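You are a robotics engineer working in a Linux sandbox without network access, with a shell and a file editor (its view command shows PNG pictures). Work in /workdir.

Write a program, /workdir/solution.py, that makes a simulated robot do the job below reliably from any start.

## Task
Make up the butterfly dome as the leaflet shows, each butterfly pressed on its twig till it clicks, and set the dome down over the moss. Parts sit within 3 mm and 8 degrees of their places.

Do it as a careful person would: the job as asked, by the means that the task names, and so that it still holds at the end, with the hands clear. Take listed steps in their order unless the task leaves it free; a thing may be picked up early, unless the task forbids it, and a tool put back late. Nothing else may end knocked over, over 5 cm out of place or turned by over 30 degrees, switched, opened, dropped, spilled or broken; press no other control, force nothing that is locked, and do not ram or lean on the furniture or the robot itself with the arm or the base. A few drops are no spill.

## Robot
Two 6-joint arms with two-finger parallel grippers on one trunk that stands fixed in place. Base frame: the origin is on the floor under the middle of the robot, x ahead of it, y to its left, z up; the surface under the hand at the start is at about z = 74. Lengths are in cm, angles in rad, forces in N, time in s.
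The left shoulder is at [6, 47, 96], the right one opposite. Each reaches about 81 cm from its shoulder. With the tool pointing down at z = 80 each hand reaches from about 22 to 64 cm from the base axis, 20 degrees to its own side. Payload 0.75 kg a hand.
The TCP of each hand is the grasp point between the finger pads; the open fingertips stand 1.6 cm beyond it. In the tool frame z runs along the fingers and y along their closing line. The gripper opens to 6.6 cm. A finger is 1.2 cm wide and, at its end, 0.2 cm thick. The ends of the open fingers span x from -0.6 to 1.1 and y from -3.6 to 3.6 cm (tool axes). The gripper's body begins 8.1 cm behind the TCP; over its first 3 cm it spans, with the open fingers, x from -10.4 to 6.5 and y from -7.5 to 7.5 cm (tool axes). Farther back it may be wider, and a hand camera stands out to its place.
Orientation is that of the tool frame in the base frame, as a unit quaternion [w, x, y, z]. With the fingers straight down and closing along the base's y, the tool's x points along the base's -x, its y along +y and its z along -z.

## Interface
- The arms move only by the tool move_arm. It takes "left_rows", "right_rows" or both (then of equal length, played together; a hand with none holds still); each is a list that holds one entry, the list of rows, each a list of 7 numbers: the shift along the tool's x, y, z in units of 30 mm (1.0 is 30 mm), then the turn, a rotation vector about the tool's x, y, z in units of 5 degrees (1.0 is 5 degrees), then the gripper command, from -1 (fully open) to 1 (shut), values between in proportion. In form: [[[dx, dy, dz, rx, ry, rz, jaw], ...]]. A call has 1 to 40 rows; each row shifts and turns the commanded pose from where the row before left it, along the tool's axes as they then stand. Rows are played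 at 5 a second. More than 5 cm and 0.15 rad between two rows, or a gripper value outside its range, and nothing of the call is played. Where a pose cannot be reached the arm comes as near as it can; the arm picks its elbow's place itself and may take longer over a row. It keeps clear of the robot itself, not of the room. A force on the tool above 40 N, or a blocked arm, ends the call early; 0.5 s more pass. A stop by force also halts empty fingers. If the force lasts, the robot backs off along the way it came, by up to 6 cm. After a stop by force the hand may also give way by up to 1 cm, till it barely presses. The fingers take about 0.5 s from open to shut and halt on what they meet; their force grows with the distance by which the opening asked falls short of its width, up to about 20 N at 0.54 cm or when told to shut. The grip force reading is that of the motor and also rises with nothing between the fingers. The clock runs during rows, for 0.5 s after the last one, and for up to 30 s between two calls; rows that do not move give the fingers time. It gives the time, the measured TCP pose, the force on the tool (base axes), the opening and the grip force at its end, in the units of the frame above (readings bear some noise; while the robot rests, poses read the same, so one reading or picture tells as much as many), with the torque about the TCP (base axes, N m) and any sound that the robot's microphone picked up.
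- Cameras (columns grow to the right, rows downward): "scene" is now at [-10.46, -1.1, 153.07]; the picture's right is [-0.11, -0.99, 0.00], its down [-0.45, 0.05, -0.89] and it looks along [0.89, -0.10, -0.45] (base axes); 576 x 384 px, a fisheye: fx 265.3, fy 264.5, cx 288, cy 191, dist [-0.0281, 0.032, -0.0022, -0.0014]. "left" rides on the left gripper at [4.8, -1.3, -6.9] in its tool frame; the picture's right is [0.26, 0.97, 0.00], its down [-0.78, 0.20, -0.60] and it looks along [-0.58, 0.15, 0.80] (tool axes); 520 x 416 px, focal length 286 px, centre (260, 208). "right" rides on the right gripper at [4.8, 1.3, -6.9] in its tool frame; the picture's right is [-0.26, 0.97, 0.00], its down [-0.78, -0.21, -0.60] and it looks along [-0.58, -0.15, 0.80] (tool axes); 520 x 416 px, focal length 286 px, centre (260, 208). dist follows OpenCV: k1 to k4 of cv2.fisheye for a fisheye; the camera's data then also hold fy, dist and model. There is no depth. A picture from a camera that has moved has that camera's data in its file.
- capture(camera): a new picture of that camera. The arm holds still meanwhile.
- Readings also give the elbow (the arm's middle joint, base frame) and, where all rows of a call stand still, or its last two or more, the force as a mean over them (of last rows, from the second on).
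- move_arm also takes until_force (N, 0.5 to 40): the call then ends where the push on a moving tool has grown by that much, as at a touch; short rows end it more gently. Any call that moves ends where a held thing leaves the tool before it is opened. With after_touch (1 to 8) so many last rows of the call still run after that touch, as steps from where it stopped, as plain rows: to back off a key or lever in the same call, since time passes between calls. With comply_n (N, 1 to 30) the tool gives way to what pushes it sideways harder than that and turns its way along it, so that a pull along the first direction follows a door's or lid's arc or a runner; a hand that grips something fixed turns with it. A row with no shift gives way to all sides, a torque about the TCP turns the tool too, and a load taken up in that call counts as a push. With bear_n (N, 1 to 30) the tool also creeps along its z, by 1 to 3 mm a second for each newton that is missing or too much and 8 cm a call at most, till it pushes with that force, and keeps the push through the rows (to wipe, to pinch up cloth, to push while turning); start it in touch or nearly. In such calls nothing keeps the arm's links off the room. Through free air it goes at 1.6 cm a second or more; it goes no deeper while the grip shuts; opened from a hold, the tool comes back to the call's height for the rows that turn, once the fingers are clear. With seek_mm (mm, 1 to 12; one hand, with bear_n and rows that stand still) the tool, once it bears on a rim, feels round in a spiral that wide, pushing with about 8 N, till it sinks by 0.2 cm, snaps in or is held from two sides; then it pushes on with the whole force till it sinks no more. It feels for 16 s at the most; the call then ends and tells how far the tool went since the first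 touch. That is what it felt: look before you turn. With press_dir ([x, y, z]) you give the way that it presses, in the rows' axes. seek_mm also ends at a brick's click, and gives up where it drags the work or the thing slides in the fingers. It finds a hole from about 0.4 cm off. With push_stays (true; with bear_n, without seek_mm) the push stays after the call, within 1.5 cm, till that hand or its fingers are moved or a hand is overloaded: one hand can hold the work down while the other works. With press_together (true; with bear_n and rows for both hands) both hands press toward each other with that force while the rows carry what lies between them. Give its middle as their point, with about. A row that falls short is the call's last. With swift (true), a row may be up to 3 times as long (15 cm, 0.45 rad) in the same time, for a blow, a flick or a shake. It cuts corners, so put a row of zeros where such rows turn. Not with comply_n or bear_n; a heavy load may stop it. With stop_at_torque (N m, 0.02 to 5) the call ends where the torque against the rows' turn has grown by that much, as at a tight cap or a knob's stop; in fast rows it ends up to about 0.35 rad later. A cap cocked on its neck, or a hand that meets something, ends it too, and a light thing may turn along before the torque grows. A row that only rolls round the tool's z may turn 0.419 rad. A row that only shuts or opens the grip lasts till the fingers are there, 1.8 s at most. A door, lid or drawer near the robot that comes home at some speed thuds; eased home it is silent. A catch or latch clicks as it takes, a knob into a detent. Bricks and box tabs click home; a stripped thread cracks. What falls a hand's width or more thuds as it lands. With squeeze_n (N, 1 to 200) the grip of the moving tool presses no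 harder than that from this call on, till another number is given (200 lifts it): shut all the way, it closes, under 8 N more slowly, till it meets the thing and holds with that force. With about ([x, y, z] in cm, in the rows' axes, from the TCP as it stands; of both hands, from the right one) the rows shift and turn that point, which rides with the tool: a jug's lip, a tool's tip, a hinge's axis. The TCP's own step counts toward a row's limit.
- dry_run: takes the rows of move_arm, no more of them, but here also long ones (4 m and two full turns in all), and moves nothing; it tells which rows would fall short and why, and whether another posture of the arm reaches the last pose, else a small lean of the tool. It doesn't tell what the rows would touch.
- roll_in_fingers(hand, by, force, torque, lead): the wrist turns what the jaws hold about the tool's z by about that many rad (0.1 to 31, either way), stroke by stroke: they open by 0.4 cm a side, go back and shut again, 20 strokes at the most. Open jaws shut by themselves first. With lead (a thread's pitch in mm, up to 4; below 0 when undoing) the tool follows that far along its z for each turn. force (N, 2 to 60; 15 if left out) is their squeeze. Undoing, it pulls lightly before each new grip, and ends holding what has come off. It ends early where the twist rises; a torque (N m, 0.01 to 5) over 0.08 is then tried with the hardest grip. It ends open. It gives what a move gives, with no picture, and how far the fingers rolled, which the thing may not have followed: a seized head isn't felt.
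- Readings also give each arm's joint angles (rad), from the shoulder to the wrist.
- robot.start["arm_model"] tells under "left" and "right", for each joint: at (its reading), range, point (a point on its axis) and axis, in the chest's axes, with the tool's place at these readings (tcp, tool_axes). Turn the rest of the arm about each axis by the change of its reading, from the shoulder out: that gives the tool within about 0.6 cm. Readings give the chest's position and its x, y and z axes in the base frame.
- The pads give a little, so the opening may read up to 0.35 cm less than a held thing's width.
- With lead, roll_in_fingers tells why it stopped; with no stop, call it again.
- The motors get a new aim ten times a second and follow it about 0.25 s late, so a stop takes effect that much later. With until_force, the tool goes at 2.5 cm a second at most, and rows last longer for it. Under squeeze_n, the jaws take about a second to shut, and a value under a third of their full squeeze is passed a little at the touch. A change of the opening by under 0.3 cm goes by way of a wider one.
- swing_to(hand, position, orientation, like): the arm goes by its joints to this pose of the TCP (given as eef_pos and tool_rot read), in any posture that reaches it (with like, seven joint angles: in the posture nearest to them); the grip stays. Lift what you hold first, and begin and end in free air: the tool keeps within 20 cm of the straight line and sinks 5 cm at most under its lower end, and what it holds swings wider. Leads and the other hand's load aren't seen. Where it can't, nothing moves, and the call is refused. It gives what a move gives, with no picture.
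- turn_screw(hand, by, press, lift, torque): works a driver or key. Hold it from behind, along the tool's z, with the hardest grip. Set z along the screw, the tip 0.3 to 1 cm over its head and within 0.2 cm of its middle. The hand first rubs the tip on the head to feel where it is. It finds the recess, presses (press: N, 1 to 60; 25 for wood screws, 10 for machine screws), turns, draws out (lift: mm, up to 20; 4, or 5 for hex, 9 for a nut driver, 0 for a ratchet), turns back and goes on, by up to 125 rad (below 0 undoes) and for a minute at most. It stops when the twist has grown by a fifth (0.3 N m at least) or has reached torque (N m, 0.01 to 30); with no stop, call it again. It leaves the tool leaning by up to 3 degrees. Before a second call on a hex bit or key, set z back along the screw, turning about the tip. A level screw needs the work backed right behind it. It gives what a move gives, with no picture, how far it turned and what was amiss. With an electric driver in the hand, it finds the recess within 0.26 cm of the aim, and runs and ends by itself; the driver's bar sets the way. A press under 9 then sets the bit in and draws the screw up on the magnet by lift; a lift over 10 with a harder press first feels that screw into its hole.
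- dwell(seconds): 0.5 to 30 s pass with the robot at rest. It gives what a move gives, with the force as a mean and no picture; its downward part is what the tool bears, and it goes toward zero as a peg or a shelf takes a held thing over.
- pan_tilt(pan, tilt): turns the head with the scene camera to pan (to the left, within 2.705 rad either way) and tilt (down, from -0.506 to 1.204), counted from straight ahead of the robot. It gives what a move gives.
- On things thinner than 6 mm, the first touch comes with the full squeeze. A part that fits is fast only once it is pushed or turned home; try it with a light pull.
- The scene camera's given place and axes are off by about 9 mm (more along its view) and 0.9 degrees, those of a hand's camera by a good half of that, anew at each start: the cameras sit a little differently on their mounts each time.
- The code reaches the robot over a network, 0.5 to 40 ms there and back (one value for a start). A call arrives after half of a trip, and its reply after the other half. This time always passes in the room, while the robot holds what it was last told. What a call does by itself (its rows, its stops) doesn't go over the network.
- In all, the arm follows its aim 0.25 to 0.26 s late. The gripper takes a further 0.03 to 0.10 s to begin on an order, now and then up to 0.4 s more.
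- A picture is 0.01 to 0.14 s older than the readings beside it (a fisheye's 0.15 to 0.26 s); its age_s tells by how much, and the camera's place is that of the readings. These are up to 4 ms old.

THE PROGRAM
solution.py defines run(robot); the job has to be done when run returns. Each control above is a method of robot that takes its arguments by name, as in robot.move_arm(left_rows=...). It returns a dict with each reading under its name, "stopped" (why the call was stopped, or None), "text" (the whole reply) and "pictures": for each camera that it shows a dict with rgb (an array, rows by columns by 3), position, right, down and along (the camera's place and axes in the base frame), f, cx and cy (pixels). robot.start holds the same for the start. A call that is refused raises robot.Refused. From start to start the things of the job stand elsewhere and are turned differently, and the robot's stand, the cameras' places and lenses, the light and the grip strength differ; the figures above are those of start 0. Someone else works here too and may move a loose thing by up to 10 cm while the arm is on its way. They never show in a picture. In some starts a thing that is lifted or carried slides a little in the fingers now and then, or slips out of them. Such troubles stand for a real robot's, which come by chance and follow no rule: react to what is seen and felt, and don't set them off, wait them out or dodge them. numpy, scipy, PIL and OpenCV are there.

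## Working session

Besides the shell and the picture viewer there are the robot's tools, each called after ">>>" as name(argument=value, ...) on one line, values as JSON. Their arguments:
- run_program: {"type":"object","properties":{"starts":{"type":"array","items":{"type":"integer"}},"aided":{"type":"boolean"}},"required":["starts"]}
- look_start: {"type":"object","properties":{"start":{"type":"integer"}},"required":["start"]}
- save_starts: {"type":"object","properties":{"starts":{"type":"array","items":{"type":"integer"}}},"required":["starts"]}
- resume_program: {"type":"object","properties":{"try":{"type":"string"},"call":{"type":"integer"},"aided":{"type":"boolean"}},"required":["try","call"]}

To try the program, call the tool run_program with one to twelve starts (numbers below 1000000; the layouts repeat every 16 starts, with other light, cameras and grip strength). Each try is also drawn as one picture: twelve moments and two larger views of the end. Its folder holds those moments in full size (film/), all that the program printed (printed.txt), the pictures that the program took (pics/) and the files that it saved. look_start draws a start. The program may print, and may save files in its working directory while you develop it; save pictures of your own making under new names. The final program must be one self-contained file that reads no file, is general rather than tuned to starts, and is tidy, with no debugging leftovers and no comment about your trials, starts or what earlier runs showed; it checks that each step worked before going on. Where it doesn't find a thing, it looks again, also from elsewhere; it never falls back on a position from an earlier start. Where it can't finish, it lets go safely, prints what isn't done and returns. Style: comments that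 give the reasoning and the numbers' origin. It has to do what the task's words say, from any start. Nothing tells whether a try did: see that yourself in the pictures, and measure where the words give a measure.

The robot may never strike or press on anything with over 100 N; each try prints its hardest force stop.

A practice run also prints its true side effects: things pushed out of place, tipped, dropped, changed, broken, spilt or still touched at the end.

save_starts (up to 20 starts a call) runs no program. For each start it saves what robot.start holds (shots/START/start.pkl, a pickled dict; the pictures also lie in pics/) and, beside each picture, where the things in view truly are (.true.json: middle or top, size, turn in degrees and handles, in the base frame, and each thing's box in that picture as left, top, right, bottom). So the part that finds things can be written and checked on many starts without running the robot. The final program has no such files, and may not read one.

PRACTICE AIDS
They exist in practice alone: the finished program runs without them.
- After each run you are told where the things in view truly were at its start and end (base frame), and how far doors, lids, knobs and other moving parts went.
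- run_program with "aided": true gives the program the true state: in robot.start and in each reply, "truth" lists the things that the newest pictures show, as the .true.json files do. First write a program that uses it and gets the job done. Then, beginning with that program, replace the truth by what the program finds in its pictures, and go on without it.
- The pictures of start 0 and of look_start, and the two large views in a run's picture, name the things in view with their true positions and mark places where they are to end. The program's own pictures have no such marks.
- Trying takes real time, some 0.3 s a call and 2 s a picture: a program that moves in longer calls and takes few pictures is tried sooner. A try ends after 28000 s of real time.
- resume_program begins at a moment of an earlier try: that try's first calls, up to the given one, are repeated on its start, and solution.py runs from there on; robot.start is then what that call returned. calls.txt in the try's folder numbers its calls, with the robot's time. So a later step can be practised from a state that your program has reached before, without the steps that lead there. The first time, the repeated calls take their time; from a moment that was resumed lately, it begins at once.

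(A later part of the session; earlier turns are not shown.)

```bash
cd /workdir && wc -l src/*.py dev/*.py && cat src/a_head.py src/b0_solid.py
```

```text
   106 src/a_head.py
    31 src/b0_solid.py
   115 src/b1_kit.py
   195 src/c_vision.py
   208 src/d_arm.py
   120 src/e_space.py
   172 src/f_look.py
   129 src/h0_plan.py
   158 src/h1_work.py
    15 src/i_job.py
    36 dev/ba0.py
    28 dev/ba1.py
    60 dev/debug.py
    26 dev/e1.py
    19 dev/e10.py
    42 dev/e11.py
    44 dev/e12.py
    24 dev/e2.py
    22 dev/e3.py
    12 dev/e4.py
    26 dev/e5.py
    34 dev/e6.py
    39 dev/e7.py
    30 dev/e8.py
    23 dev/e9.py
     9 dev/ed.py
     4 dev/fake.py
    70 dev/lib0.py
    82 dev/lib1.py
    14 dev/load.py
     9 dev/mont.py
    27 dev/plans.py
    22 dev/rings0.py
    41 dev/shape2.py
    54 dev/shapefit.py
    17 dev/show.py
  2063 total
"""Make up the butterfly dome as its leaflet shows.

Leaflet: (2) the crystal into the rear hole, the toadstools into the middle and the front one;
(3) the long twigs into the rear pair of holes, the short ones into the front pair; (4) yellow
and pink onto the short twigs; (5) blue and orange onto the long ones, all heads to the rear;
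(6) the dome over the moss.

The arms are read a centimetre and some degrees wrong, and the pegs need a millimetre. So each arm
is first calibrated on the base, and each part is then placed by eye: its outline and that of its
place are fitted in the same pictures, one by the carrying hand and one, from the side, by the other.

Lengths are in cm and angles in rad. A pose is a 4 x 4 matrix, in the base frame unless said otherwise.
"""
import collections
import itertools

import cv2
import numpy as np
from scipy.optimize import least_squares
from scipy.spatial import ConvexHull
from scipy.spatial.transform import Rotation

DEG = np.pi / 180
UP = np.array([0.0, 0.0, 1.0])


class Failed(Exception):
    """A step did not work; the message says how."""


# ---------------------------------------------------------------- poses

def rot(vector):
    return Rotation.from_rotvec(vector).as_matrix()


def rotvec(matrix):
    return Rotation.from_matrix(matrix).as_rotvec()


def about(axis, angle):
    """Rotation matrices about coordinate axis 0, 1 or 2, for one angle or an array of them."""
    cos, sin = np.cos(angle), np.sin(angle)
    i, j = (axis + 1) % 3, (axis + 2) % 3
    matrix = np.zeros(np.shape(angle) + (3, 3))
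    matrix[..., axis, axis] = 1
    matrix[..., i, i], matrix[..., i, j], matrix[..., j, i], matrix[..., j, j] = cos, -sin, sin, cos
    return matrix


def make_pose(position, rotation=np.eye(3)):
    position = np.asarray(position, float)
    pose = np.zeros(np.broadcast_shapes(position.shape[:-1], rotation.shape[:-2]) + (4, 4))
    pose[..., :3, :3], pose[..., :3, 3], pose[..., 3, 3] = rotation, position, 1
    return pose


def shifted(pose, shift):
    return make_pose(shift) @ pose


def turned(pose, rotation, pivot):
    return make_pose(pivot - rotation @ pivot, rotation) @ pose


def apply(pose, points):
    """Rows of points, carried by one pose or by each of a stack of poses."""
    points = np.asarray(points, float)
    if points.ndim == 1:
        return pose[..., :3, :3] @ points + pose[..., :3, 3]
    return points @ np.swapaxes(pose[..., :3, :3], -1, -2) + pose[..., None, :3, 3]


def length(vectors):
    return np.sqrt(np.sum(np.square(vectors), axis=-1))


def unit(vectors):
    return vectors / np.maximum(length(vectors), 1e-9)[..., None]


def wrap(angle, period=2 * np.pi):
    return (angle + period / 2) % period - period / 2


def lean_of(pose):
    """The angle between a pose's z and the vertical."""
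    return np.arccos(np.clip(pose[..., 2, 2], -1, 1))


def swing(a, b):
    """The shortest rotation that takes unit vector a to b."""
    axis = np.cross(a, b)
    if length(axis) < 1e-6:
        axis = np.cross(a, np.eye(3)[np.argmin(np.abs(a))])
    return rot(unit(axis) * np.arccos(np.clip(a @ b, -1, 1)))


def yaw_of(pose):
    """The heading of a pose's x, once the pose is set upright."""
    x = swing(pose[:3, 2], UP) @ pose[:3, 0]
    return np.arctan2(x[1], x[0])


inverse = np.linalg.inv


# ---------------------------------------------------------------- shapes

class Solid:
    """A convex piece of a thing, of one colour."""

    def __init__(self, colour, corners):
        self.colour = colour
        self.corners = np.array(corners, float)
        self.planes = np.unique(ConvexHull(self.corners).equations.round(4), axis=0)
        self.middle = (self.corners.min(0) + self.corners.max(0)) / 2
        self.radius = length(self.corners - self.middle).max()

    def hides(self, eye, points):
        """Which points lie in or behind this solid, seen from the eye."""
        hidden = length(np.cross(unit(points - eye), self.middle - eye)) < self.radius
        if hidden.any():
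            start = self.planes[:, :3] @ eye + self.planes[:, 3]
            rate = (points[hidden] - eye) @ self.planes[:, :3].T + 1e-12
            crossing = -start / rate
            enter = np.max(np.where(rate < 0, crossing, 0), axis=1)
            leave = np.min(np.where(rate > 0, crossing, 1), axis=1)
            hidden[hidden] = enter < np.minimum(leave, 1)
        return hidden


def lathe(colour, profile, sides=24, at=(0, 0)):
    """A solid of revolution about z from (radius, height) pairs."""
    angles = np.arange(sides) * 2 * np.pi / sides
    return Solid(colour, [(at[0] + r * np.cos(a), at[1] + r * np.sin(a), z) for r, z in profile for a in angles])
```

```bash
cd /workdir && cat src/b1_kit.py src/c_vision.py
```

```text
def block(radius, bottom, top, half=(0, 0), at=(0, 0)):
    """What the hands keep out of: an upright cylinder or, with `half` its half sides, a rounded box."""
    return np.array([*at, (bottom + top) / 2, *half, (top - bottom) / 2, radius])


def block_gap(shape, points):
    """How far points, given in the block's frame, lie outside it (negative: inside)."""
    beyond = np.abs(points - shape[:3]) - shape[3:6]
    side = length(np.maximum(beyond[..., :2], 0)) - shape[6]
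    return np.where((side > 0) & (beyond[..., 2] > 0), np.hypot(side, beyond[..., 2]), np.maximum(side, beyond[..., 2]))


def block_solid(shape):
    turns = (np.arange(16) + 0.5) * np.pi / 8
    round_ = np.stack([np.cos(turns), np.sin(turns)], axis=1)
    return Solid("", [shape[:3] + [x, y, z] for x, y in round_ * shape[6] + np.sign(round_) * shape[3:5]
                      for z in (-shape[5], shape[5])])


# ---------------------------------------------------------------- the kit
# Its sizes were measured by fitting outlines to close pictures. A part's origin is the middle
# of its foot and its z points up. The base's origin is the middle of the moss's top, x to the rear.

TABLE_Z = 74.0  # given with the task
BOARD, TABLE, PLINTH = -2.4, -3.5, -0.8  # their tops, from the top of the moss
BOARD_AT, BOARD_HALF = np.array([-1.0, 0.0]), np.array([16.0, 33.0])
HOLES = {"rear": (5.0, 0), "middle": (-0.2, 0), "front": (-4.7, 0), "rear left": (2.5, 3.1),
         "rear right": (2.5, -3.1), "front left": (-2.1, 3.4), "front right": (-2.1, -3.4)}
PEG, PIN = 1.2, 0.8  # how deep a peg goes into its hole, and a twig's pin into its butterfly


class Kind:
    """A sort of thing: its looks, its bulk, where it is gripped and how it can rest.

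    `grips` holds (height, width, headings, liking), with the tool's headings that put the pads on good faces.
    `rests` holds (lean, spin): it rests spun about its z and then leant about y. All these angles are degrees.
    """

    def __init__(self, name, colour, solids, blocks, grips=(), rests=((0, 0),), symmetry=0):
        self.name, self.colour, self.solids, self.blocks, self.grips = name, colour, solids, blocks, grips
        self.rests = [about(1, lean * DEG) @ about(2, spin * DEG) for lean, spin in rests]
        self.symmetry = symmetry  # the turn after which it looks the same, 0 if it is round
        self.corners = np.concatenate([solid.corners for solid in solids])
        self.patch = np.concatenate([solid.corners for solid in solids if solid.colour == colour])
        self.mark = (self.patch.min(0) + self.patch.max(0)) / 2  # the middle of its main colour


ALL_ROUND = range(0, 360, 10)


def twig(name, height):
    top = height - PIN
    solids = [lathe("bark", [(0.4, 0), (0.4, PEG)]), lathe("bark", [(0.655, PEG), (0.655, top)]),
              lathe("brass", [(0.32, top), (0.32, height - 0.18), (0.18, height)])]
    grips = [(top - down, 1.3, ALL_ROUND, liking) for down, liking in ((0.9, 0.9), (1.8, 1))]
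    return Kind(name, "bark", solids, [block(0.66, 0, height)], grips, ((0, 0), (90, 0)))


def butterfly(colour):
    """The head points along x. The wings are egg-shaped plates, 0.36 thick, that rise by 0.24 rad."""
    turn = np.arange(24) * np.pi / 12
    solids = [lathe("black", [(0.72, 0), (0.72, 0.98)]),
              Solid("black", [(x, r * np.cos(a), 1.42 + r * np.sin(a))
                              for x, r in ((-1.05, 0.1), (0.3, 0.23), (1.0, 0.13)) for a in turn[::3]])]
    for middle, long, wide, heading, egg in (((0.587, 1.157), 1.027, 0.667, 0.87, 0),
                                             ((-0.694, 0.832), 0.754, 0.623, 2.424, 0.27)):
        edge = np.stack([long * np.cos(turn), wide * np.sin(turn) * (1 + egg * np.cos(turn))], axis=1)
        edge = edge @ about(2, heading)[:2, :2].T + middle
        solids += [Solid(colour, [(x, side * (y - 0.043 * face), 1.065 + 0.244 * y + 0.175 * face)
                                  for x, y in edge for face in (-1, 1)]) for side in (-1, 1)]
    # From a fore wing to the opposite hind wing the grip passes over the socket, so a push doesn't tip it.
    grips = [(1.3, 4.1, (33, -33, 147, -147), 1)]
    blocks = [block(0.72, 0, 1), block(0.6, 0.9, 1.8, (0.85, 1.45), (0.05, 0))]
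    rests = (0, 0), (55, 0), (55, 180), (50, 105), (50, -105), (180, 0)
    return Kind(colour + " butterfly", colour, solids, blocks, grips, rests, 360)


BASE = Kind("base", "moss",
            [lathe("moss", [(6.555, PLINTH), (6.555, -0.02)], 96)]
            + [lathe("hole", [(0.615, -0.015), (0.615, -0.005)], at=hole) for hole in HOLES.values()],
            [block(7.85, BOARD, PLINTH), block(6.6, PLINTH, 0)])
CRYSTAL = Kind("crystal", "purple",
               [lathe("purple", [(0.4, 0), (0.4, PEG)]), lathe("purple", [(0.79, PEG), (0.925, 4.06), (0, 5.4)], 6)],
               [block(0.93, 0, 5.4)], [(3.2, 1.6, range(0, 360, 60), 1), (3.2, 1.8, range(30, 360, 60), 0.6), (3.2, 1.7, range(15, 360, 30), 0.5)],
               ((0, 0), (87, 30)), 60)
TOADSTOOL = Kind("toadstool", "red",
                 [lathe("cream", [(0.4, 0), (0.4, 1.28)]), lathe("cream", [(0.68, 1.28), (0.51, 2.57)]),
                  lathe("red", [(1.13, 2.57), (1.2, 2.77), (1.22, 3.3), (1.04, 3.7), (0.77, 4.0), (0.25, 4.27)])],
                 [block(0.68, 0, 2.5), block(1.22, 2.5, 3.7), block(0.9, 3.7, 4.2)],
                 [(3.0, 2.4, ALL_ROUND, 1)], ((0, 0), (77, 0), (94, 0), (135, 0), (180, 0)))
LONG_TWIG, SHORT_TWIG = twig("long twig", 9.4), twig("short twig", 6.0)
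YELLOW, PINK, BLUE, ORANGE = (butterfly(colour) for colour in ("yellow", "pink", "blue", "orange"))
# Of the dome only the brass shows well: the band round its rim, and its knob.
DOME = Kind("dome", "brass",
            [lathe("band", [(7.1, 0), (7.1, 0.4)], 96), lathe("brass", [(1.97, 13.77), (1.97, 13.94), (0.67, 14.17)]),
             lathe("brass", [(0.67, 13.9), (0.67, 14.75)]),
             lathe("brass", [(1.1, 14.75), (1.385, 15.05), (1.385, 16.2), (1.1, 16.5)])],
            [block(7.1, 0, 11.5), block(6.4, 11.5, 13), block(4.5, 13, 14), block(1.4, 14, 16.5)],
            [(15.6, 2.8, ALL_ROUND, 1)])
# In the base's frame: the two racks and four studs, the cleats round the base, the board and the table.
HOLDERS = [block(0.3, BOARD, -1.1, (11.7, 1.2), (-1.5, 16)), block(0.3, BOARD, -1.1, (9, 1.2), (-2, 25))]
HOLDERS += [block(0.7, BOARD, -1.4, at=(x, y)) for x in (-12, -4.5) for y in (-15, -23.5)]
CLEATS = block(1, BOARD, -1.6, (8.2, 8.2))
GROUND = [block(0.1, TABLE, BOARD, BOARD_HALF, BOARD_AT), block(200, -50, TABLE)]


class Thing:
    def __init__(self, kind, pose):
        self.kind, self.pose = kind, pose

    @property
    def mark(self):
        return apply(self.pose, self.kind.mark)

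# ---------------------------------------------------------------- pictures

# Pictures are balanced so that the board has this colour; the hues below hold after that.
BOARD_RGB = np.array([0.62, 0.68, 0.74])
# Per colour: the middle and half width of its hue (degrees), its saturation and its brightness.
COLOURS = {
    "red": (1, 11, (0.42, 2), (0.08, 9)),
    "orange": (22, 8, (0.52, 2), (0.26, 9)),
    "yellow": (51, 9, (0.48, 2), (0.2, 9)),
    "blue": (220, 16, (0.40, 2), (0.1, 9)),
    "pink": (331, 19, (0.20, 2), (0.2, 9)),
    "purple": (268, 26, (0.27, 2), (0.08, 9)),
    "moss": (88, 22, (0.33, 2), (0.05, 9)),
    "brass": (39, 12, (0.47, 2), (0.08, 9)),
    "band": (42, 22, (0.20, 2), (0.05, 0.52)),
    "bark": (27, 17, (0.30, 2), (0.04, 0.46)),
    "cream": (35, 180, (-1, 0.24), (0.24, 9)),
    "black": (0, 999, (-1, 0.36), (-1, 0.30)),
}


class View:
    """A picture with its camera's pose (x right, y down, z along)."""

    def __init__(self, picture, pose, blockers=()):
        self.rgb = np.asarray(picture["rgb"], np.float32)
        self.pose = pose
        self.blockers = list(blockers)  # (pose, solids) of the fingers that were in front of it
        self.focal = np.array([picture["f"], picture.get("fy", picture["f"])])
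        self.centre = np.array([picture["cx"], picture["cy"]]) - 0.5
        self.dist = picture.get("dist")
        self.size = np.array(self.rgb.shape[1::-1])
        self.balance(255 * BOARD_RGB)

    def balance(self, board_rgb):
        self.image = cv2.GaussianBlur(self.rgb * (BOARD_RGB / board_rgb).astype(np.float32), (0, 0), 0.7)
        self.masks = {}

    def mask(self, colour):
        """How well each pixel has this colour, from 0 to 1."""
        if colour == "hole":
            return 1 - self.mask("moss")
        if colour not in self.masks:
            middle, half, saturations, values = COLOURS[colour]
            hue, saturation, value = cv2.split(cv2.cvtColor(self.image, cv2.COLOR_RGB2HSV))
            saturation *= value / (value + 0.01)  # in the dark, grain alone looks like colour
            margins = [(half - np.abs(wrap(hue - middle, 360))) / 4,
                       (saturation - saturations[0]) / 0.1, (saturations[1] - saturation) / 0.1,
                       (value - values[0]) / 0.04, (values[1] - value) / 0.1]
            if colour == "cream":  # pale like the board, but not bluish
                margins.append((self.image[..., 0] / (self.image[..., 2] + 1e-3) - 0.93) / 0.06)
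            self.masks[colour] = np.clip(np.minimum.reduce(margins) + 0.5, 0, 1).astype(np.float32)
        return self.masks[colour]

    def project(self, points):
        local = apply(inverse(self.pose), points)
        flat = local[..., :2] / np.maximum(local[..., 2:], 0.5)
        if self.dist is not None:
            radius = np.maximum(length(flat), 1e-9)[..., None]
            flat = flat / radius * self._fisheye(np.arctan(radius))
        return flat * self.focal + self.centre

    def _fisheye(self, angle):
        return angle * np.polyval([*self.dist[::-1], 1], angle ** 2)

    def ray(self, pixels):
        flat = (np.asarray(pixels, float) - self.centre) / self.focal
        if self.dist is not None:
            radius, angles = np.maximum(length(flat), 1e-9)[..., None], np.linspace(0, 1.45, 300)
            flat = flat / radius * np.tan(np.interp(radius, self._fisheye(angles), angles))
        return unit(np.concatenate([flat, np.ones_like(flat[..., :1])], -1)) @ self.pose[:3, :3].T

    def at_height(self, pixels, z):
        ray = self.ray(pixels)
        return self.pose[:3, 3] + ray * (z - self.pose[2, 3]) / np.minimum(ray[..., 2:], -1e-3)

    def frames(self, pixels, margin=3):
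        return np.all((pixels >= margin) & (pixels <= self.size - 1 - margin), axis=-1)

    def sees(self, points, blockers=()):
        """Which of the points are in the picture, and behind neither the fingers nor the blockers."""
        seen = self.frames(self.project(points))
        for pose, solids in self.blockers + list(blockers):
            back = inverse(pose)
            eye, local = apply(back, self.pose[:3, 3]), apply(back, points)
            for solid in solids:
                seen &= ~solid.hides(eye, local)
        return seen

    def blobs(self, colour, join=3):
        """(middle, area) of each patch of a colour; gaps of `join` pixels are bridged."""
        mask = (self.mask(colour) > 0.5).astype(np.uint8)
        mask = cv2.morphologyEx(mask, cv2.MORPH_CLOSE, np.ones((join, join), np.uint8))
        _, _, stats, middles = cv2.connectedComponentsWithStats(mask)
        return list(zip(middles[1:], stats[1:, cv2.CC_STAT_AREA]))


def sample(image, pixels):
    pixels = np.asarray(pixels, np.float32)
    if pixels.ndim == 2:
        return sample(image, pixels[None])[0] if len(pixels) else np.zeros((0,) + image.shape[2:])
    return cv2.remap(image, pixels[..., 0], pixels[..., 1], cv2.INTER_LINEAR, borderMode=cv2.BORDER_REPLICATE)


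def outline(view, solids, pose, blockers=()):
    """The visible outline of a thing: points in its own frame, outward normals in the picture, colours."""
    rims = []
    for solid in solids:
        pixels = view.project(apply(pose, solid.corners))
        ring = cv2.convexHull(pixels.astype(np.float32), returnPoints=False)[:, 0]
        ring = np.append(ring, ring[0])
        sides = np.diff(pixels[ring], axis=0)
        normals = unit(sides[:, ::-1] * [1, -1])
        run = np.append(0, np.cumsum(length(sides)))
        steps = np.arange(1, run[-1], max(2, run[-1] / 250))
        side = np.searchsorted(run, steps) - 1
        share = ((steps - run[side]) / np.diff(run)[side])[:, None]
        points = solid.corners[ring[side]] * (1 - share) + solid.corners[ring[side + 1]] * share
        rims.append((points, normals[side], normals, np.sum(normals * pixels[ring[:-1]], axis=1)))
    points, normals = (np.concatenate([rim[k] for rim in rims]) for k in (0, 1))
    owner = np.repeat(np.arange(len(solids)), [len(rim[0]) for rim in rims])
    colours = np.array([solid.colour for solid in solids])[owner]
    pixels, keep = view.project(apply(pose, points)), view.sees(apply(pose, points), blockers)
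    eye = apply(inverse(pose), view.pose[:3, 3])
    for index, (solid, (_, _, sides, offsets)) in enumerate(zip(solids, rims)):
        # Over another solid of the thing there is an edge only in front of it and in another colour.
        over = (owner != index) & (np.max(pixels @ sides.T - offsets, axis=1) < 1)
        keep[over] &= (colours[over] != solid.colour) & ~solid.hides(eye, points[over])
    return points[keep], normals[keep], colours[keep]


def find_edges(view, pixels, normals, colours, reach):
    """Along each normal, where its colour ends: the offset in pixels and how clear the edge is (0 to 1)."""
    offsets = np.arange(-reach - 4, reach + 4.1, 0.5)
    lines = pixels[:, None] + offsets[:, None] * normals[:, None]
    inside = np.zeros(lines.shape[:2])
    for colour in set(colours):
        inside[colours == colour] = sample(view.mask(colour), lines[colours == colour])
    # The colour tells which edge it is (1 to 3 pixels to either side); the gradient, where exactly.
    mean = cv2.blur(inside, (5, 1))
    drop = np.clip(mean[:, 3:-11] - mean[:, 11:-3], 0, 1)
    profile = sample(view.image, lines)
    slope = length(profile[:, 8:-6] - profile[:, 6:-8])
    offsets = offsets[7:-7]
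    merit = drop * np.sqrt(slope) / (1 + (offsets / (reach + 1)) ** 2)
    peak = (slope[:, 1:-1] >= slope[:, :-2]) & (slope[:, 1:-1] >= slope[:, 2:])
    best = np.argmax(merit[:, 1:-1] * peak, axis=1) + 1
    row = np.arange(len(best))
    before, top, after = slope[row, best - 1], slope[row, best], slope[row, best + 1]
    fraction = np.clip((after - before) / np.maximum(2 * (2 * top - before - after), 1e-9), -0.5, 0.5)
    clear = np.clip(drop[row, best] / 0.35 - 0.6, 0, 1) * peak[row, best - 1]
    return offsets[best] + 0.5 * fraction, clear


class Fit:
    """The pose at which a thing's outline lies on the edges in some views.

    `spread` is how far the guess may be off: turns about, then shifts along, the axes of `frame`
    (by default the base's axes at the thing's origin). `reaches` are the search widths in pixels,
    one for each round. `shares` tells for each view how much of the outline found its edge.
    """

    def __init__(self, views, solids, guess, spread, blockers=(), frame=None, reaches=(12, 8, 5, 3, 2, 2)):
        frame = make_pose(guess[:3, 3]) if frame is None else frame
        prior = np.diag(1 / np.square(spread))
        state, self.pose = np.zeros(6), guess
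        for reach in reaches:
            pivot = apply(frame, state[3:])
            found = [self._edges(view, solids, blockers, reach, pivot, frame[:3, :3]) for view in views]
            slopes, gaps, clear = (np.concatenate(column) for column in zip(*found))
            step, noise = np.zeros(6), 0.5 + 0.4 * reach  # neighbouring edges err alike, so trust them little
            for width in (2 * reach, reach, 0.5 * reach, 0.3 * reach):
                weight = clear / (1 + ((gaps - slopes @ step) / (width + 0.4)) ** 2) ** 2 / noise ** 2
                self.information = slopes.T @ (slopes * weight[:, None])
                step = np.linalg.solve(self.information + prior, slopes.T @ (weight * gaps) - prior @ state)
            state += step
            self.pose = frame @ make_pose(state[3:], rot(state[:3])) @ inverse(frame) @ guess
        self.hits = np.array([np.sum((c > 0.3) & (np.abs(g - s @ step) < 1.3)) for s, g, c in found])
        self.counts = np.array([len(gaps) for _, gaps, _ in found])
        self.shares = self.hits / np.maximum(self.counts, 12)
        self.share = self.hits.sum() / max(self.counts.sum(), 12)

    def _edges(self, view, solids, blockers, reach, pivot, axes):
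        """Per outline point: how it moves along its normal with the pose, its gap to the edge, its weight."""
        points, normals, colours = outline(view, solids, self.pose, blockers)
        if not len(points):
            return np.zeros((0, 6)), np.zeros(0), np.zeros(0)
        points = apply(self.pose, points)
        pixels = view.project(points)
        slope = np.stack([np.sum((view.project(points + 1e-3 * axis) - pixels) * normals, axis=1) / 1e-3
                          for axis in np.eye(3)], axis=1)
        slopes = np.hstack([np.cross(points - pivot, slope) @ axes, slope @ axes])
        return (slopes, *find_edges(view, pixels, normals, colours, reach))
```

```bash
cd /workdir && cat src/d_arm.py src/e_space.py
```

```text
# ---------------------------------------------------------------- the arms

# From the robot's arm model: the upper arm runs 30 up and 6 ahead, the TCP is 20 beyond the wrist.
UPPER_ARM, CRANK, FOREARM, HAND = np.hypot(30, 6), np.arctan2(6, 30), 30.0, 20.0
# Joint ranges, with room for the readings' errors. The wrist works bent, up or down, clear of its singularity.
LOWEST = np.array([-2.0, -1.2, 0.55, -2.6, 0.17, -2.9])
HIGHEST = np.array([2.0, 1.21, 2.8, 2.6, 2.08, 2.9])
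# A joint ends behind its command by its sag, plus its friction against the way it went (both as
# measured in free moves; the shoulder's hold with the hand 54 out, and grow with that lever).
SAG = np.array([0, -0.019, -0.007, 0, 0, 0])
FRICTION = np.array([0.0022, 0.012, 0.007, 0.004, 0.0035, 0.004])
# A finger's sections, from its tip on: tool z, from x, to x, and its two faces' y beyond half the opening.
FINGER = np.array([(1.6, -0.13, 0.87, 0, 0.16), (-3.0, -1.62, 1.88, 0.39, 2.03),
                   (-4.4, -2.1, 3.1, 0.5, 2.6), (-7.5, -2.6, 3.1, 0.7, 3.2)])
PAD = np.array([0.35, 0, 0.7])  # the middle of the pads, in the tool's frame
OPEN = 6.6


def finger_solids(opening, grown=0.0):
    return [Solid("black", [(x, side * (opening / 2 + y), z + grown) for z, x0, x1, y0, y1 in FINGER[k:k + 2]
                            for x in (x0 - grown, x1 + grown) for y in (y0 - grown, y1 + grown)])
            for k in range(3) for side in (1, -1)]


def hand_balls(opening, camera):
    """Balls (x, y, z, radius) that hold the hand; those of its body have 0.5 to spare."""
    balls = [(*(camera + [0.65, 0, -0.95]), 2.1), (-9, 0, -11.5, 3.6), (-5, 0, -12, 3.4)]
    balls += [(0, y, -10.2, 3.1) for y in (-5.4, -2.7, 0, 2.7, 5.4)] + [(0, 0, z, 4.2) for z in (-13, -17, -21)]
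    for z in (1.38, 0.8, 0.1, -0.7, -1.7, -2.9, -4.4, -5.9, -7.4):
        x0, x1, y0, y1 = (np.interp(-z, -FINGER[:, 0], column) for column in FINGER.T[1:])
        radius = max((y1 - y0) / 2, 0.22)
        balls += [(x, side * (opening + y0 + y1) / 2, z, radius)
                  for x in (x0 + 0.8 * radius, x1 - 0.8 * radius) for side in (1, -1)]
    return np.array(balls)


def camera_pose(picture):
    axes = np.array([picture["right"], picture["down"], picture["along"]]).T
    return make_pose(picture["position"], Rotation.from_matrix(axes).as_matrix())


class Arm:
    """One arm. Its `joints` and `pose` are the true ones, as far as its calibration knows them."""

    def __init__(self, call, start, side):
        self.call, self.side, self.sign = call, side, 1 if side == "left" else -1
        self.given_shoulder = np.array([6.0, 47 * self.sign, 96])
        # Out of the other's way, 35 over the table, with its own half of the board in view.
        self.parked = np.array([-0.4 * self.sign, -0.15, 1.55, 0, 1.8, 0])
        self.read(start)
        self.given_mount = inverse(self.reading) @ camera_pose(start["pictures"][side])
        self.errors = np.zeros(15)
        self.aim, self.jaw, self.on_track = self.reading, OPEN, False
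        self.wish, self.sense, self.trim = self.motors, np.zeros(6), np.zeros(6)
        self.board_rgb = 255 * BOARD_RGB
        self.load, self.grip, self.width = None, None, 0  # the thing held, its pose in the tool's frame, its width

    def read(self, reply):
        turn = Rotation.from_quat(np.roll(reply[self.side + "_tool_rot"], -1)).as_matrix()
        self.reading = make_pose(reply[self.side + "_eef_pos"], turn)
        self.bent_up = reply[self.side + "_joint angles"][5] < 0
        self.opening = reply[self.side + "_grip_width"]

    @property
    def motors(self):
        return joints_for(self.reading, self.given_shoulder, self.bent_up)  # finer than the angles as read

    @property
    def shoulder(self):
        return self.given_shoulder + self.errors[12:15]

    @property
    def mount(self):
        return make_pose(self.given_mount[:3, 3] + self.errors[9:12], self.given_mount[:3, :3] @ rot(self.errors[6:9]))

    @property
    def joints(self):
        return self.motors + self.errors[:6]

    @property
    def pose(self):
        return self.pose_at(self.joints)

    def pose_at(self, joints):
        return links(joints, self.shoulder)[1]

    def solve(self, poses, bent_up=None):
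        return joints_for(poses, self.shoulder, bent_up)

    def balls(self, joints, opening=None):
        """Middles and radii of balls that hold the arm: as it is, load and all, or empty and opened so far."""
        elbow, tool = links(joints, self.shoulder)
        hand = hand_balls(max(self.opening, self.jaw) if opening is None else opening, self.given_mount[:3, 3])
        if opening is None and self.load:
            hand = np.vstack([hand, load_balls(self.load.kind, self.grip)])
        wrist = apply(tool, [0, 0, -HAND])
        forearm = np.stack([elbow + share * (wrist - elbow) for share in np.arange(0, 1, 0.17)], axis=-2)
        return np.concatenate([forearm, apply(tool, hand[:, :3])], axis=-2), np.r_[[4.5] * 6, hand[:, 3]]

    def play(self, aims, **options):
        """Command these poses, a row each. The robot rounds rows, so they are rounded here and summed alike."""
        for first in range(0, len(aims), 40):
            rows = []
            for aim in aims[first:first + 40]:
                step = inverse(self.aim) @ aim
                shift, turn = step[:3, 3].round(2), rotvec(step[:3, :3]).round(3)
                self.aim = self.aim @ make_pose(shift, rot(turn))
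                rows.append(np.r_[shift / 3, turn / (5 * DEG), 1 - 2 * self.jaw / OPEN].tolist())
            stop = self.call("move_arm", **{self.side + "_rows": [rows]}, **options)["stopped"]
            # A row that falls short ends its call without a word; no push here strays that far.
            if stop or length(self.aim[:3, 3] - self.reading[:3, 3]) > 8:
                self.lose_track()
                raise Failed(f"the {self.side} arm was stopped: {stop or 'it fell short'}")

    def lose_track(self):
        """After a stop the commanded pose is known only roughly."""
        self.aim, self.wish, self.trim, self.on_track = self.reading, self.joints, np.zeros(6), False

    def regain_track(self):
        """Rows are relative, but a swing is absolute: one to where the hand is makes the command known."""
        turn = np.roll(Rotation.from_matrix(self.aim[:3, :3]).as_quat(), 1)
        self.call("swing_to", hand=self.side, position=self.aim[:3, 3].tolist(), orientation=turn.tolist())
        self.on_track = True

    def follow(self, way, rest=0):
        """Go through these joint angles, each joint commanded ahead by what friction takes from it."""
        aims = []
        for joints in way:
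            self.sense = np.clip(self.sense + 4 * (joints - self.wish) / FRICTION, -1, 1)
            self.wish = joints
            lead = SAG + self.sense * FRICTION
            lead[1] *= length(apply(self.pose_at(joints), [0, 0, -10])[:2] - self.shoulder[:2]) / 54
            aims.append(links(joints - self.errors[:6] + lead + self.trim, self.given_shoulder)[1])
        self.play(aims + aims[-1:] * rest)

    def glide(self, goal, step=0.15):
        """Go straight to a pose, `step` a row, and learn from the miss how to aim the next glide."""
        self.wish, start = self.joints, self.pose
        shift, turn = goal[:3, 3] - start[:3, 3], rotvec(goal[:3, :3] @ start[:3, :3].T)
        shares = np.linspace(0, 1, 3 + int(max(length(shift), 15 * length(turn)) / step))[1:, None]
        way = self.solve(make_pose(start[:3, 3] + shares * shift, rot(shares * turn) @ start[:3, :3]), self.bent_up)
        if slack(way).min() < min(-0.1, slack(self.wish)):
            raise Failed(f"the {self.side} arm doesn't reach that far")
        self.follow(way)
        self.trim = np.clip(self.trim + 0.35 * (self.wish - self.joints), -0.03, 0.03)

    def nudge(self, shift):
        """Shift the command as it stands. No joint's lead changes, so the hand goes straightest."""
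        self.play([shifted(self.aim, share * shift) for share in (1 / 3, 2 / 3, 1)])

    def relax(self):
        """Command the joints to where they are, so that they push no more."""
        self.wish, self.sense = self.joints, np.zeros(6)
        self.follow([self.wish], rest=1)

    def set_jaw(self, opening, **options):
        self.jaw = opening
        self.play([self.aim] * 5, **options)


def links(joints, shoulder):
    """The elbow's place and the tool's pose, for one set of joint angles or a stack of them."""
    waist, lift, elbow, roll, pitch, spin = np.moveaxis(joints, -1, 0)
    upper, fore = about(2, waist) @ about(1, lift + CRANK), about(2, waist) @ about(1, lift + elbow)
    tool = fore @ about(2, roll) @ about(1, pitch) @ about(2, spin)
    bend = shoulder + UPPER_ARM * upper[..., 2]
    return bend, make_pose(bend + FOREARM * fore[..., 2] + HAND * tool[..., 2], tool)


def joints_for(poses, shoulder, bent_up=None):
    """The joint angles for poses. Out of reach the elbow comes out straight, which is out of its range.

    Unless told which way, the wrist bends down, and up only where the forearm would else roll over 2 rad.
    """
    x, y, z = np.moveaxis(apply(poses, [0, 0, -HAND]) - shoulder, -1, 0)
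    bend = np.arccos(np.clip((x * x + y * y + z * z - UPPER_ARM ** 2 - FOREARM ** 2) / (2 * UPPER_ARM * FOREARM), -1, 1))
    slope = np.arctan2(np.hypot(x, y), z) - np.arctan2(FOREARM * np.sin(bend), UPPER_ARM + FOREARM * np.cos(bend))
    waist = np.arctan2(y, x)
    hand = np.swapaxes(about(2, waist) @ about(1, slope + bend), -1, -2) @ poses[..., :3, :3]
    roll, spin = np.arctan2(hand[..., 1, 2], hand[..., 0, 2]), np.arctan2(hand[..., 2, 1], -hand[..., 2, 0])
    up = np.abs(roll) > 2 if bent_up is None else bent_up
    pitch = np.arccos(np.clip(hand[..., 2, 2], -1, 1)) * (1 - 2 * up)
    return np.stack([waist, slope - CRANK, bend + CRANK, wrap(roll + np.pi * up), pitch, wrap(spin + np.pi * up)], -1)


def slack(joints):
    """How far the joints are from the nearest end of a range (negative: beyond it)."""
    joints = np.where(np.arange(6) == 4, np.abs(joints), joints)
    return np.min(np.minimum(joints - LOWEST, HIGHEST - joints), axis=-1)


def tool_turn(heading, tilt):
    """Fingers down, then tilted ahead toward the heading; they close level, with the camera beneath them."""
    return about(2, heading) @ about(1, np.pi - np.asarray(tilt))


def load_balls(kind, grip):
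    """Balls that hold a carried thing, in the tool's frame."""
    balls = []
    for shape in kind.blocks:
        radius = length(shape[3:5]) + shape[6]
        size = min(radius, 1.0)
        turns = np.linspace(0, 2 * np.pi, 1 + int(4 * (radius - size)), endpoint=False)
        for z in shape[2] + np.linspace(-1, 1, 1 + int(shape[5])) * max(shape[5] - 0.7 * size, 0):
            balls += [(*apply(grip, [(radius - size) * np.cos(a), (radius - size) * np.sin(a), z]), size) for a in turns]
    return np.array(balls)


# ---------------------------------------------------------------- getting about

class Space:
    """What is known to be where, and how the arms get about in it."""

    def __init__(self, robot):
        self.robot = robot
        self.arms = [Arm(self.call, robot.start, side) for side in ("left", "right")]
        self.base = None
        self.things = []
        self.heard = ""

    def call(self, control, **arguments):
        """Use a control. An arm at rest creeps, so both are read from every reply."""
        try:
            reply = getattr(self.robot, control)(**arguments)
        except self.robot.Refused as refusal:
            for arm in self.arms:
                arm.lose_track()
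            raise Failed(f"the robot refused {control}: {refusal}") from None
        self.heard += " ".join(line for line in reply["text"].splitlines() if line.startswith("heard"))
        if control != "capture":
            for arm in self.arms:
                arm.read(reply)
        return reply

    def other(self, arm):
        return self.arms[arm is self.arms[0]]

    def standing(self, without=()):
        return [thing for thing in self.things if thing not in [*without, *(arm.load for arm in self.arms)]]

    def obstacles(self, without=(), caution=True):
        """(pose, blocks) of all that is in the way; with caution, also of where something may be."""
        found = [(thing.pose, thing.kind.blocks) for thing in self.standing(without)]
        if self.base:
            found.append((self.base.pose, BASE.blocks + HOLDERS + [CLEATS]))
        if caution:
            # The robot's own platform, which it won't let a hand near, and the shelves over the table.
            found.append((np.eye(4), [block(1, 0, 86, (16, 90)), block(1, 130, 200, (30, 90), (95, 0))]))
            if not any(thing.kind is DOME for thing in self.things):  # it is 17.6 over the table, somewhere
                found.append((np.eye(4), [block(300, 0, TABLE_Z + 17.6)]))
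            if self.base:  # behind the board the leaflet leans back, 27 high; beside it are baskets, 10 high
                found.append((self.base.pose, [
                    block(1, TABLE, 7, (10, 60), (31, 0)), block(1, TABLE, 24, (10, 60), (35, 0)),
                    block(1, TABLE, 6, (12, 12), (18, 51)), block(1, TABLE, 6, (12, 12), (18, -51))]))
        return found

    def gaps(self, middles, radii, obstacles, arm=None):
        """For each set of balls, how far it is from the obstacles and from an arm, up to 4."""
        gaps = np.full(len(middles), 4.0)
        if not len(middles):
            return gaps
        low, high = middles.min(0), middles.max(0)
        for pose, shapes in obstacles:
            back = inverse(pose)
            for shape in shapes:  # only the balls that come near it at all are worked out
                near = block_gap(shape, apply(back, (low + high) / 2)) < length(high - low) / 2 + radii + 4
                if near.any():
                    gap = block_gap(shape, apply(back, middles[:, near])) - radii[near]
                    gaps = np.minimum(gaps, gap.min(axis=1))
        for middle, radius in zip(*arm.balls(arm.joints)) if arm else ():
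            gaps = np.minimum(gaps, np.min(length(middles - middle) - radii, axis=1) - radius)
        return gaps

    def clearance(self, arm, joints, opening=None, without=(), alone=False):
        """For each set of joint angles, how far the arm is from all else; alone, not counting the other arm."""
        middles, radii = arm.balls(joints, opening)
        gaps = self.gaps(middles, radii, self.obstacles(without))
        if self.base:  # the thin fingertips may come right down to the ground
            gaps = np.minimum(gaps, self.gaps(middles, radii - (radii < 0.4), [(self.base.pose, GROUND)]))
        # The robot keeps its arms some centimetres apart by itself, and would stop short.
        return gaps if alone else np.minimum(gaps, self.gaps(middles, radii + 3, [], self.other(arm)))

    def route(self, arm, goal):
        """A way by the joints to the goal, lifted at the shoulder as far as needed, and its want of room."""
        best = None
        heights = arm.pose_at(np.array([arm.wish, goal]))[:, 2, 3]
        for rise in (0, 0.06, 0.12, 0.2, 0.3, 0.45):
            lifts = np.maximum(rise - (heights - heights.min()) / 120, 0)[:, None] * np.eye(6)[1]
            stops, way = [arm.wish, arm.wish - lifts[0], goal - lifts[1], goal], [arm.wish]
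            for start, end in zip(stops, stops[1:]):
                # At most 0.04 rad a row at the long links (3 cm), and 0.11 rad for all joints together.
                change = np.abs(end - start)
                rows = int(np.ceil(max(length(change[:3] * [1, 1, 0.6]) / 0.04, change.sum() / 0.11)))
                way += list(np.linspace(start, end, rows + 1)[1:])
            way = np.array(way)
            gaps, places = self.clearance(arm, way), arm.pose_at(way)[:, :3, 3]
            # A moving hand strays by up to 2.5; near the way's ends it can't have more room than they have.
            needed = np.minimum.reduce([np.full(len(way), 2.5)] + [
                gaps[end] - 0.2 + 0.25 * length(places - places[end]) for end in (0, -1)])
            want = np.max(needed - gaps)
            if best is None or want < best[1]:
                best = way, want
            if want <= 0:
                break
        return best

    def travel(self, arm, goal):
        way, want = self.route(arm, goal)
        if want > 0 and goal is not arm.parked and self.park(self.other(arm)):
            way, want = self.route(arm, goal)
        if want > 1.5:
            raise Failed(f"the {arm.side} arm has no free way")
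        arm.trim = np.zeros(6)
        arm.follow(way, rest=1)
        if length(arm.pose[:3, 3] - arm.pose_at(goal)[:3, 3]) > 2.5:
            arm.lose_track()
            raise Failed(f"the {arm.side} arm didn't get where it was sent")
        if not arm.on_track and self.clearance(arm, arm.joints[None])[0] > 3:
            arm.regain_track()

    def park(self, arm):
        """Get an arm out of the way. Tells whether it had to move."""
        away = length(arm.wish - arm.parked) > 0.2 or not arm.on_track
        if away:
            self.travel(arm, arm.parked)
        return away
```

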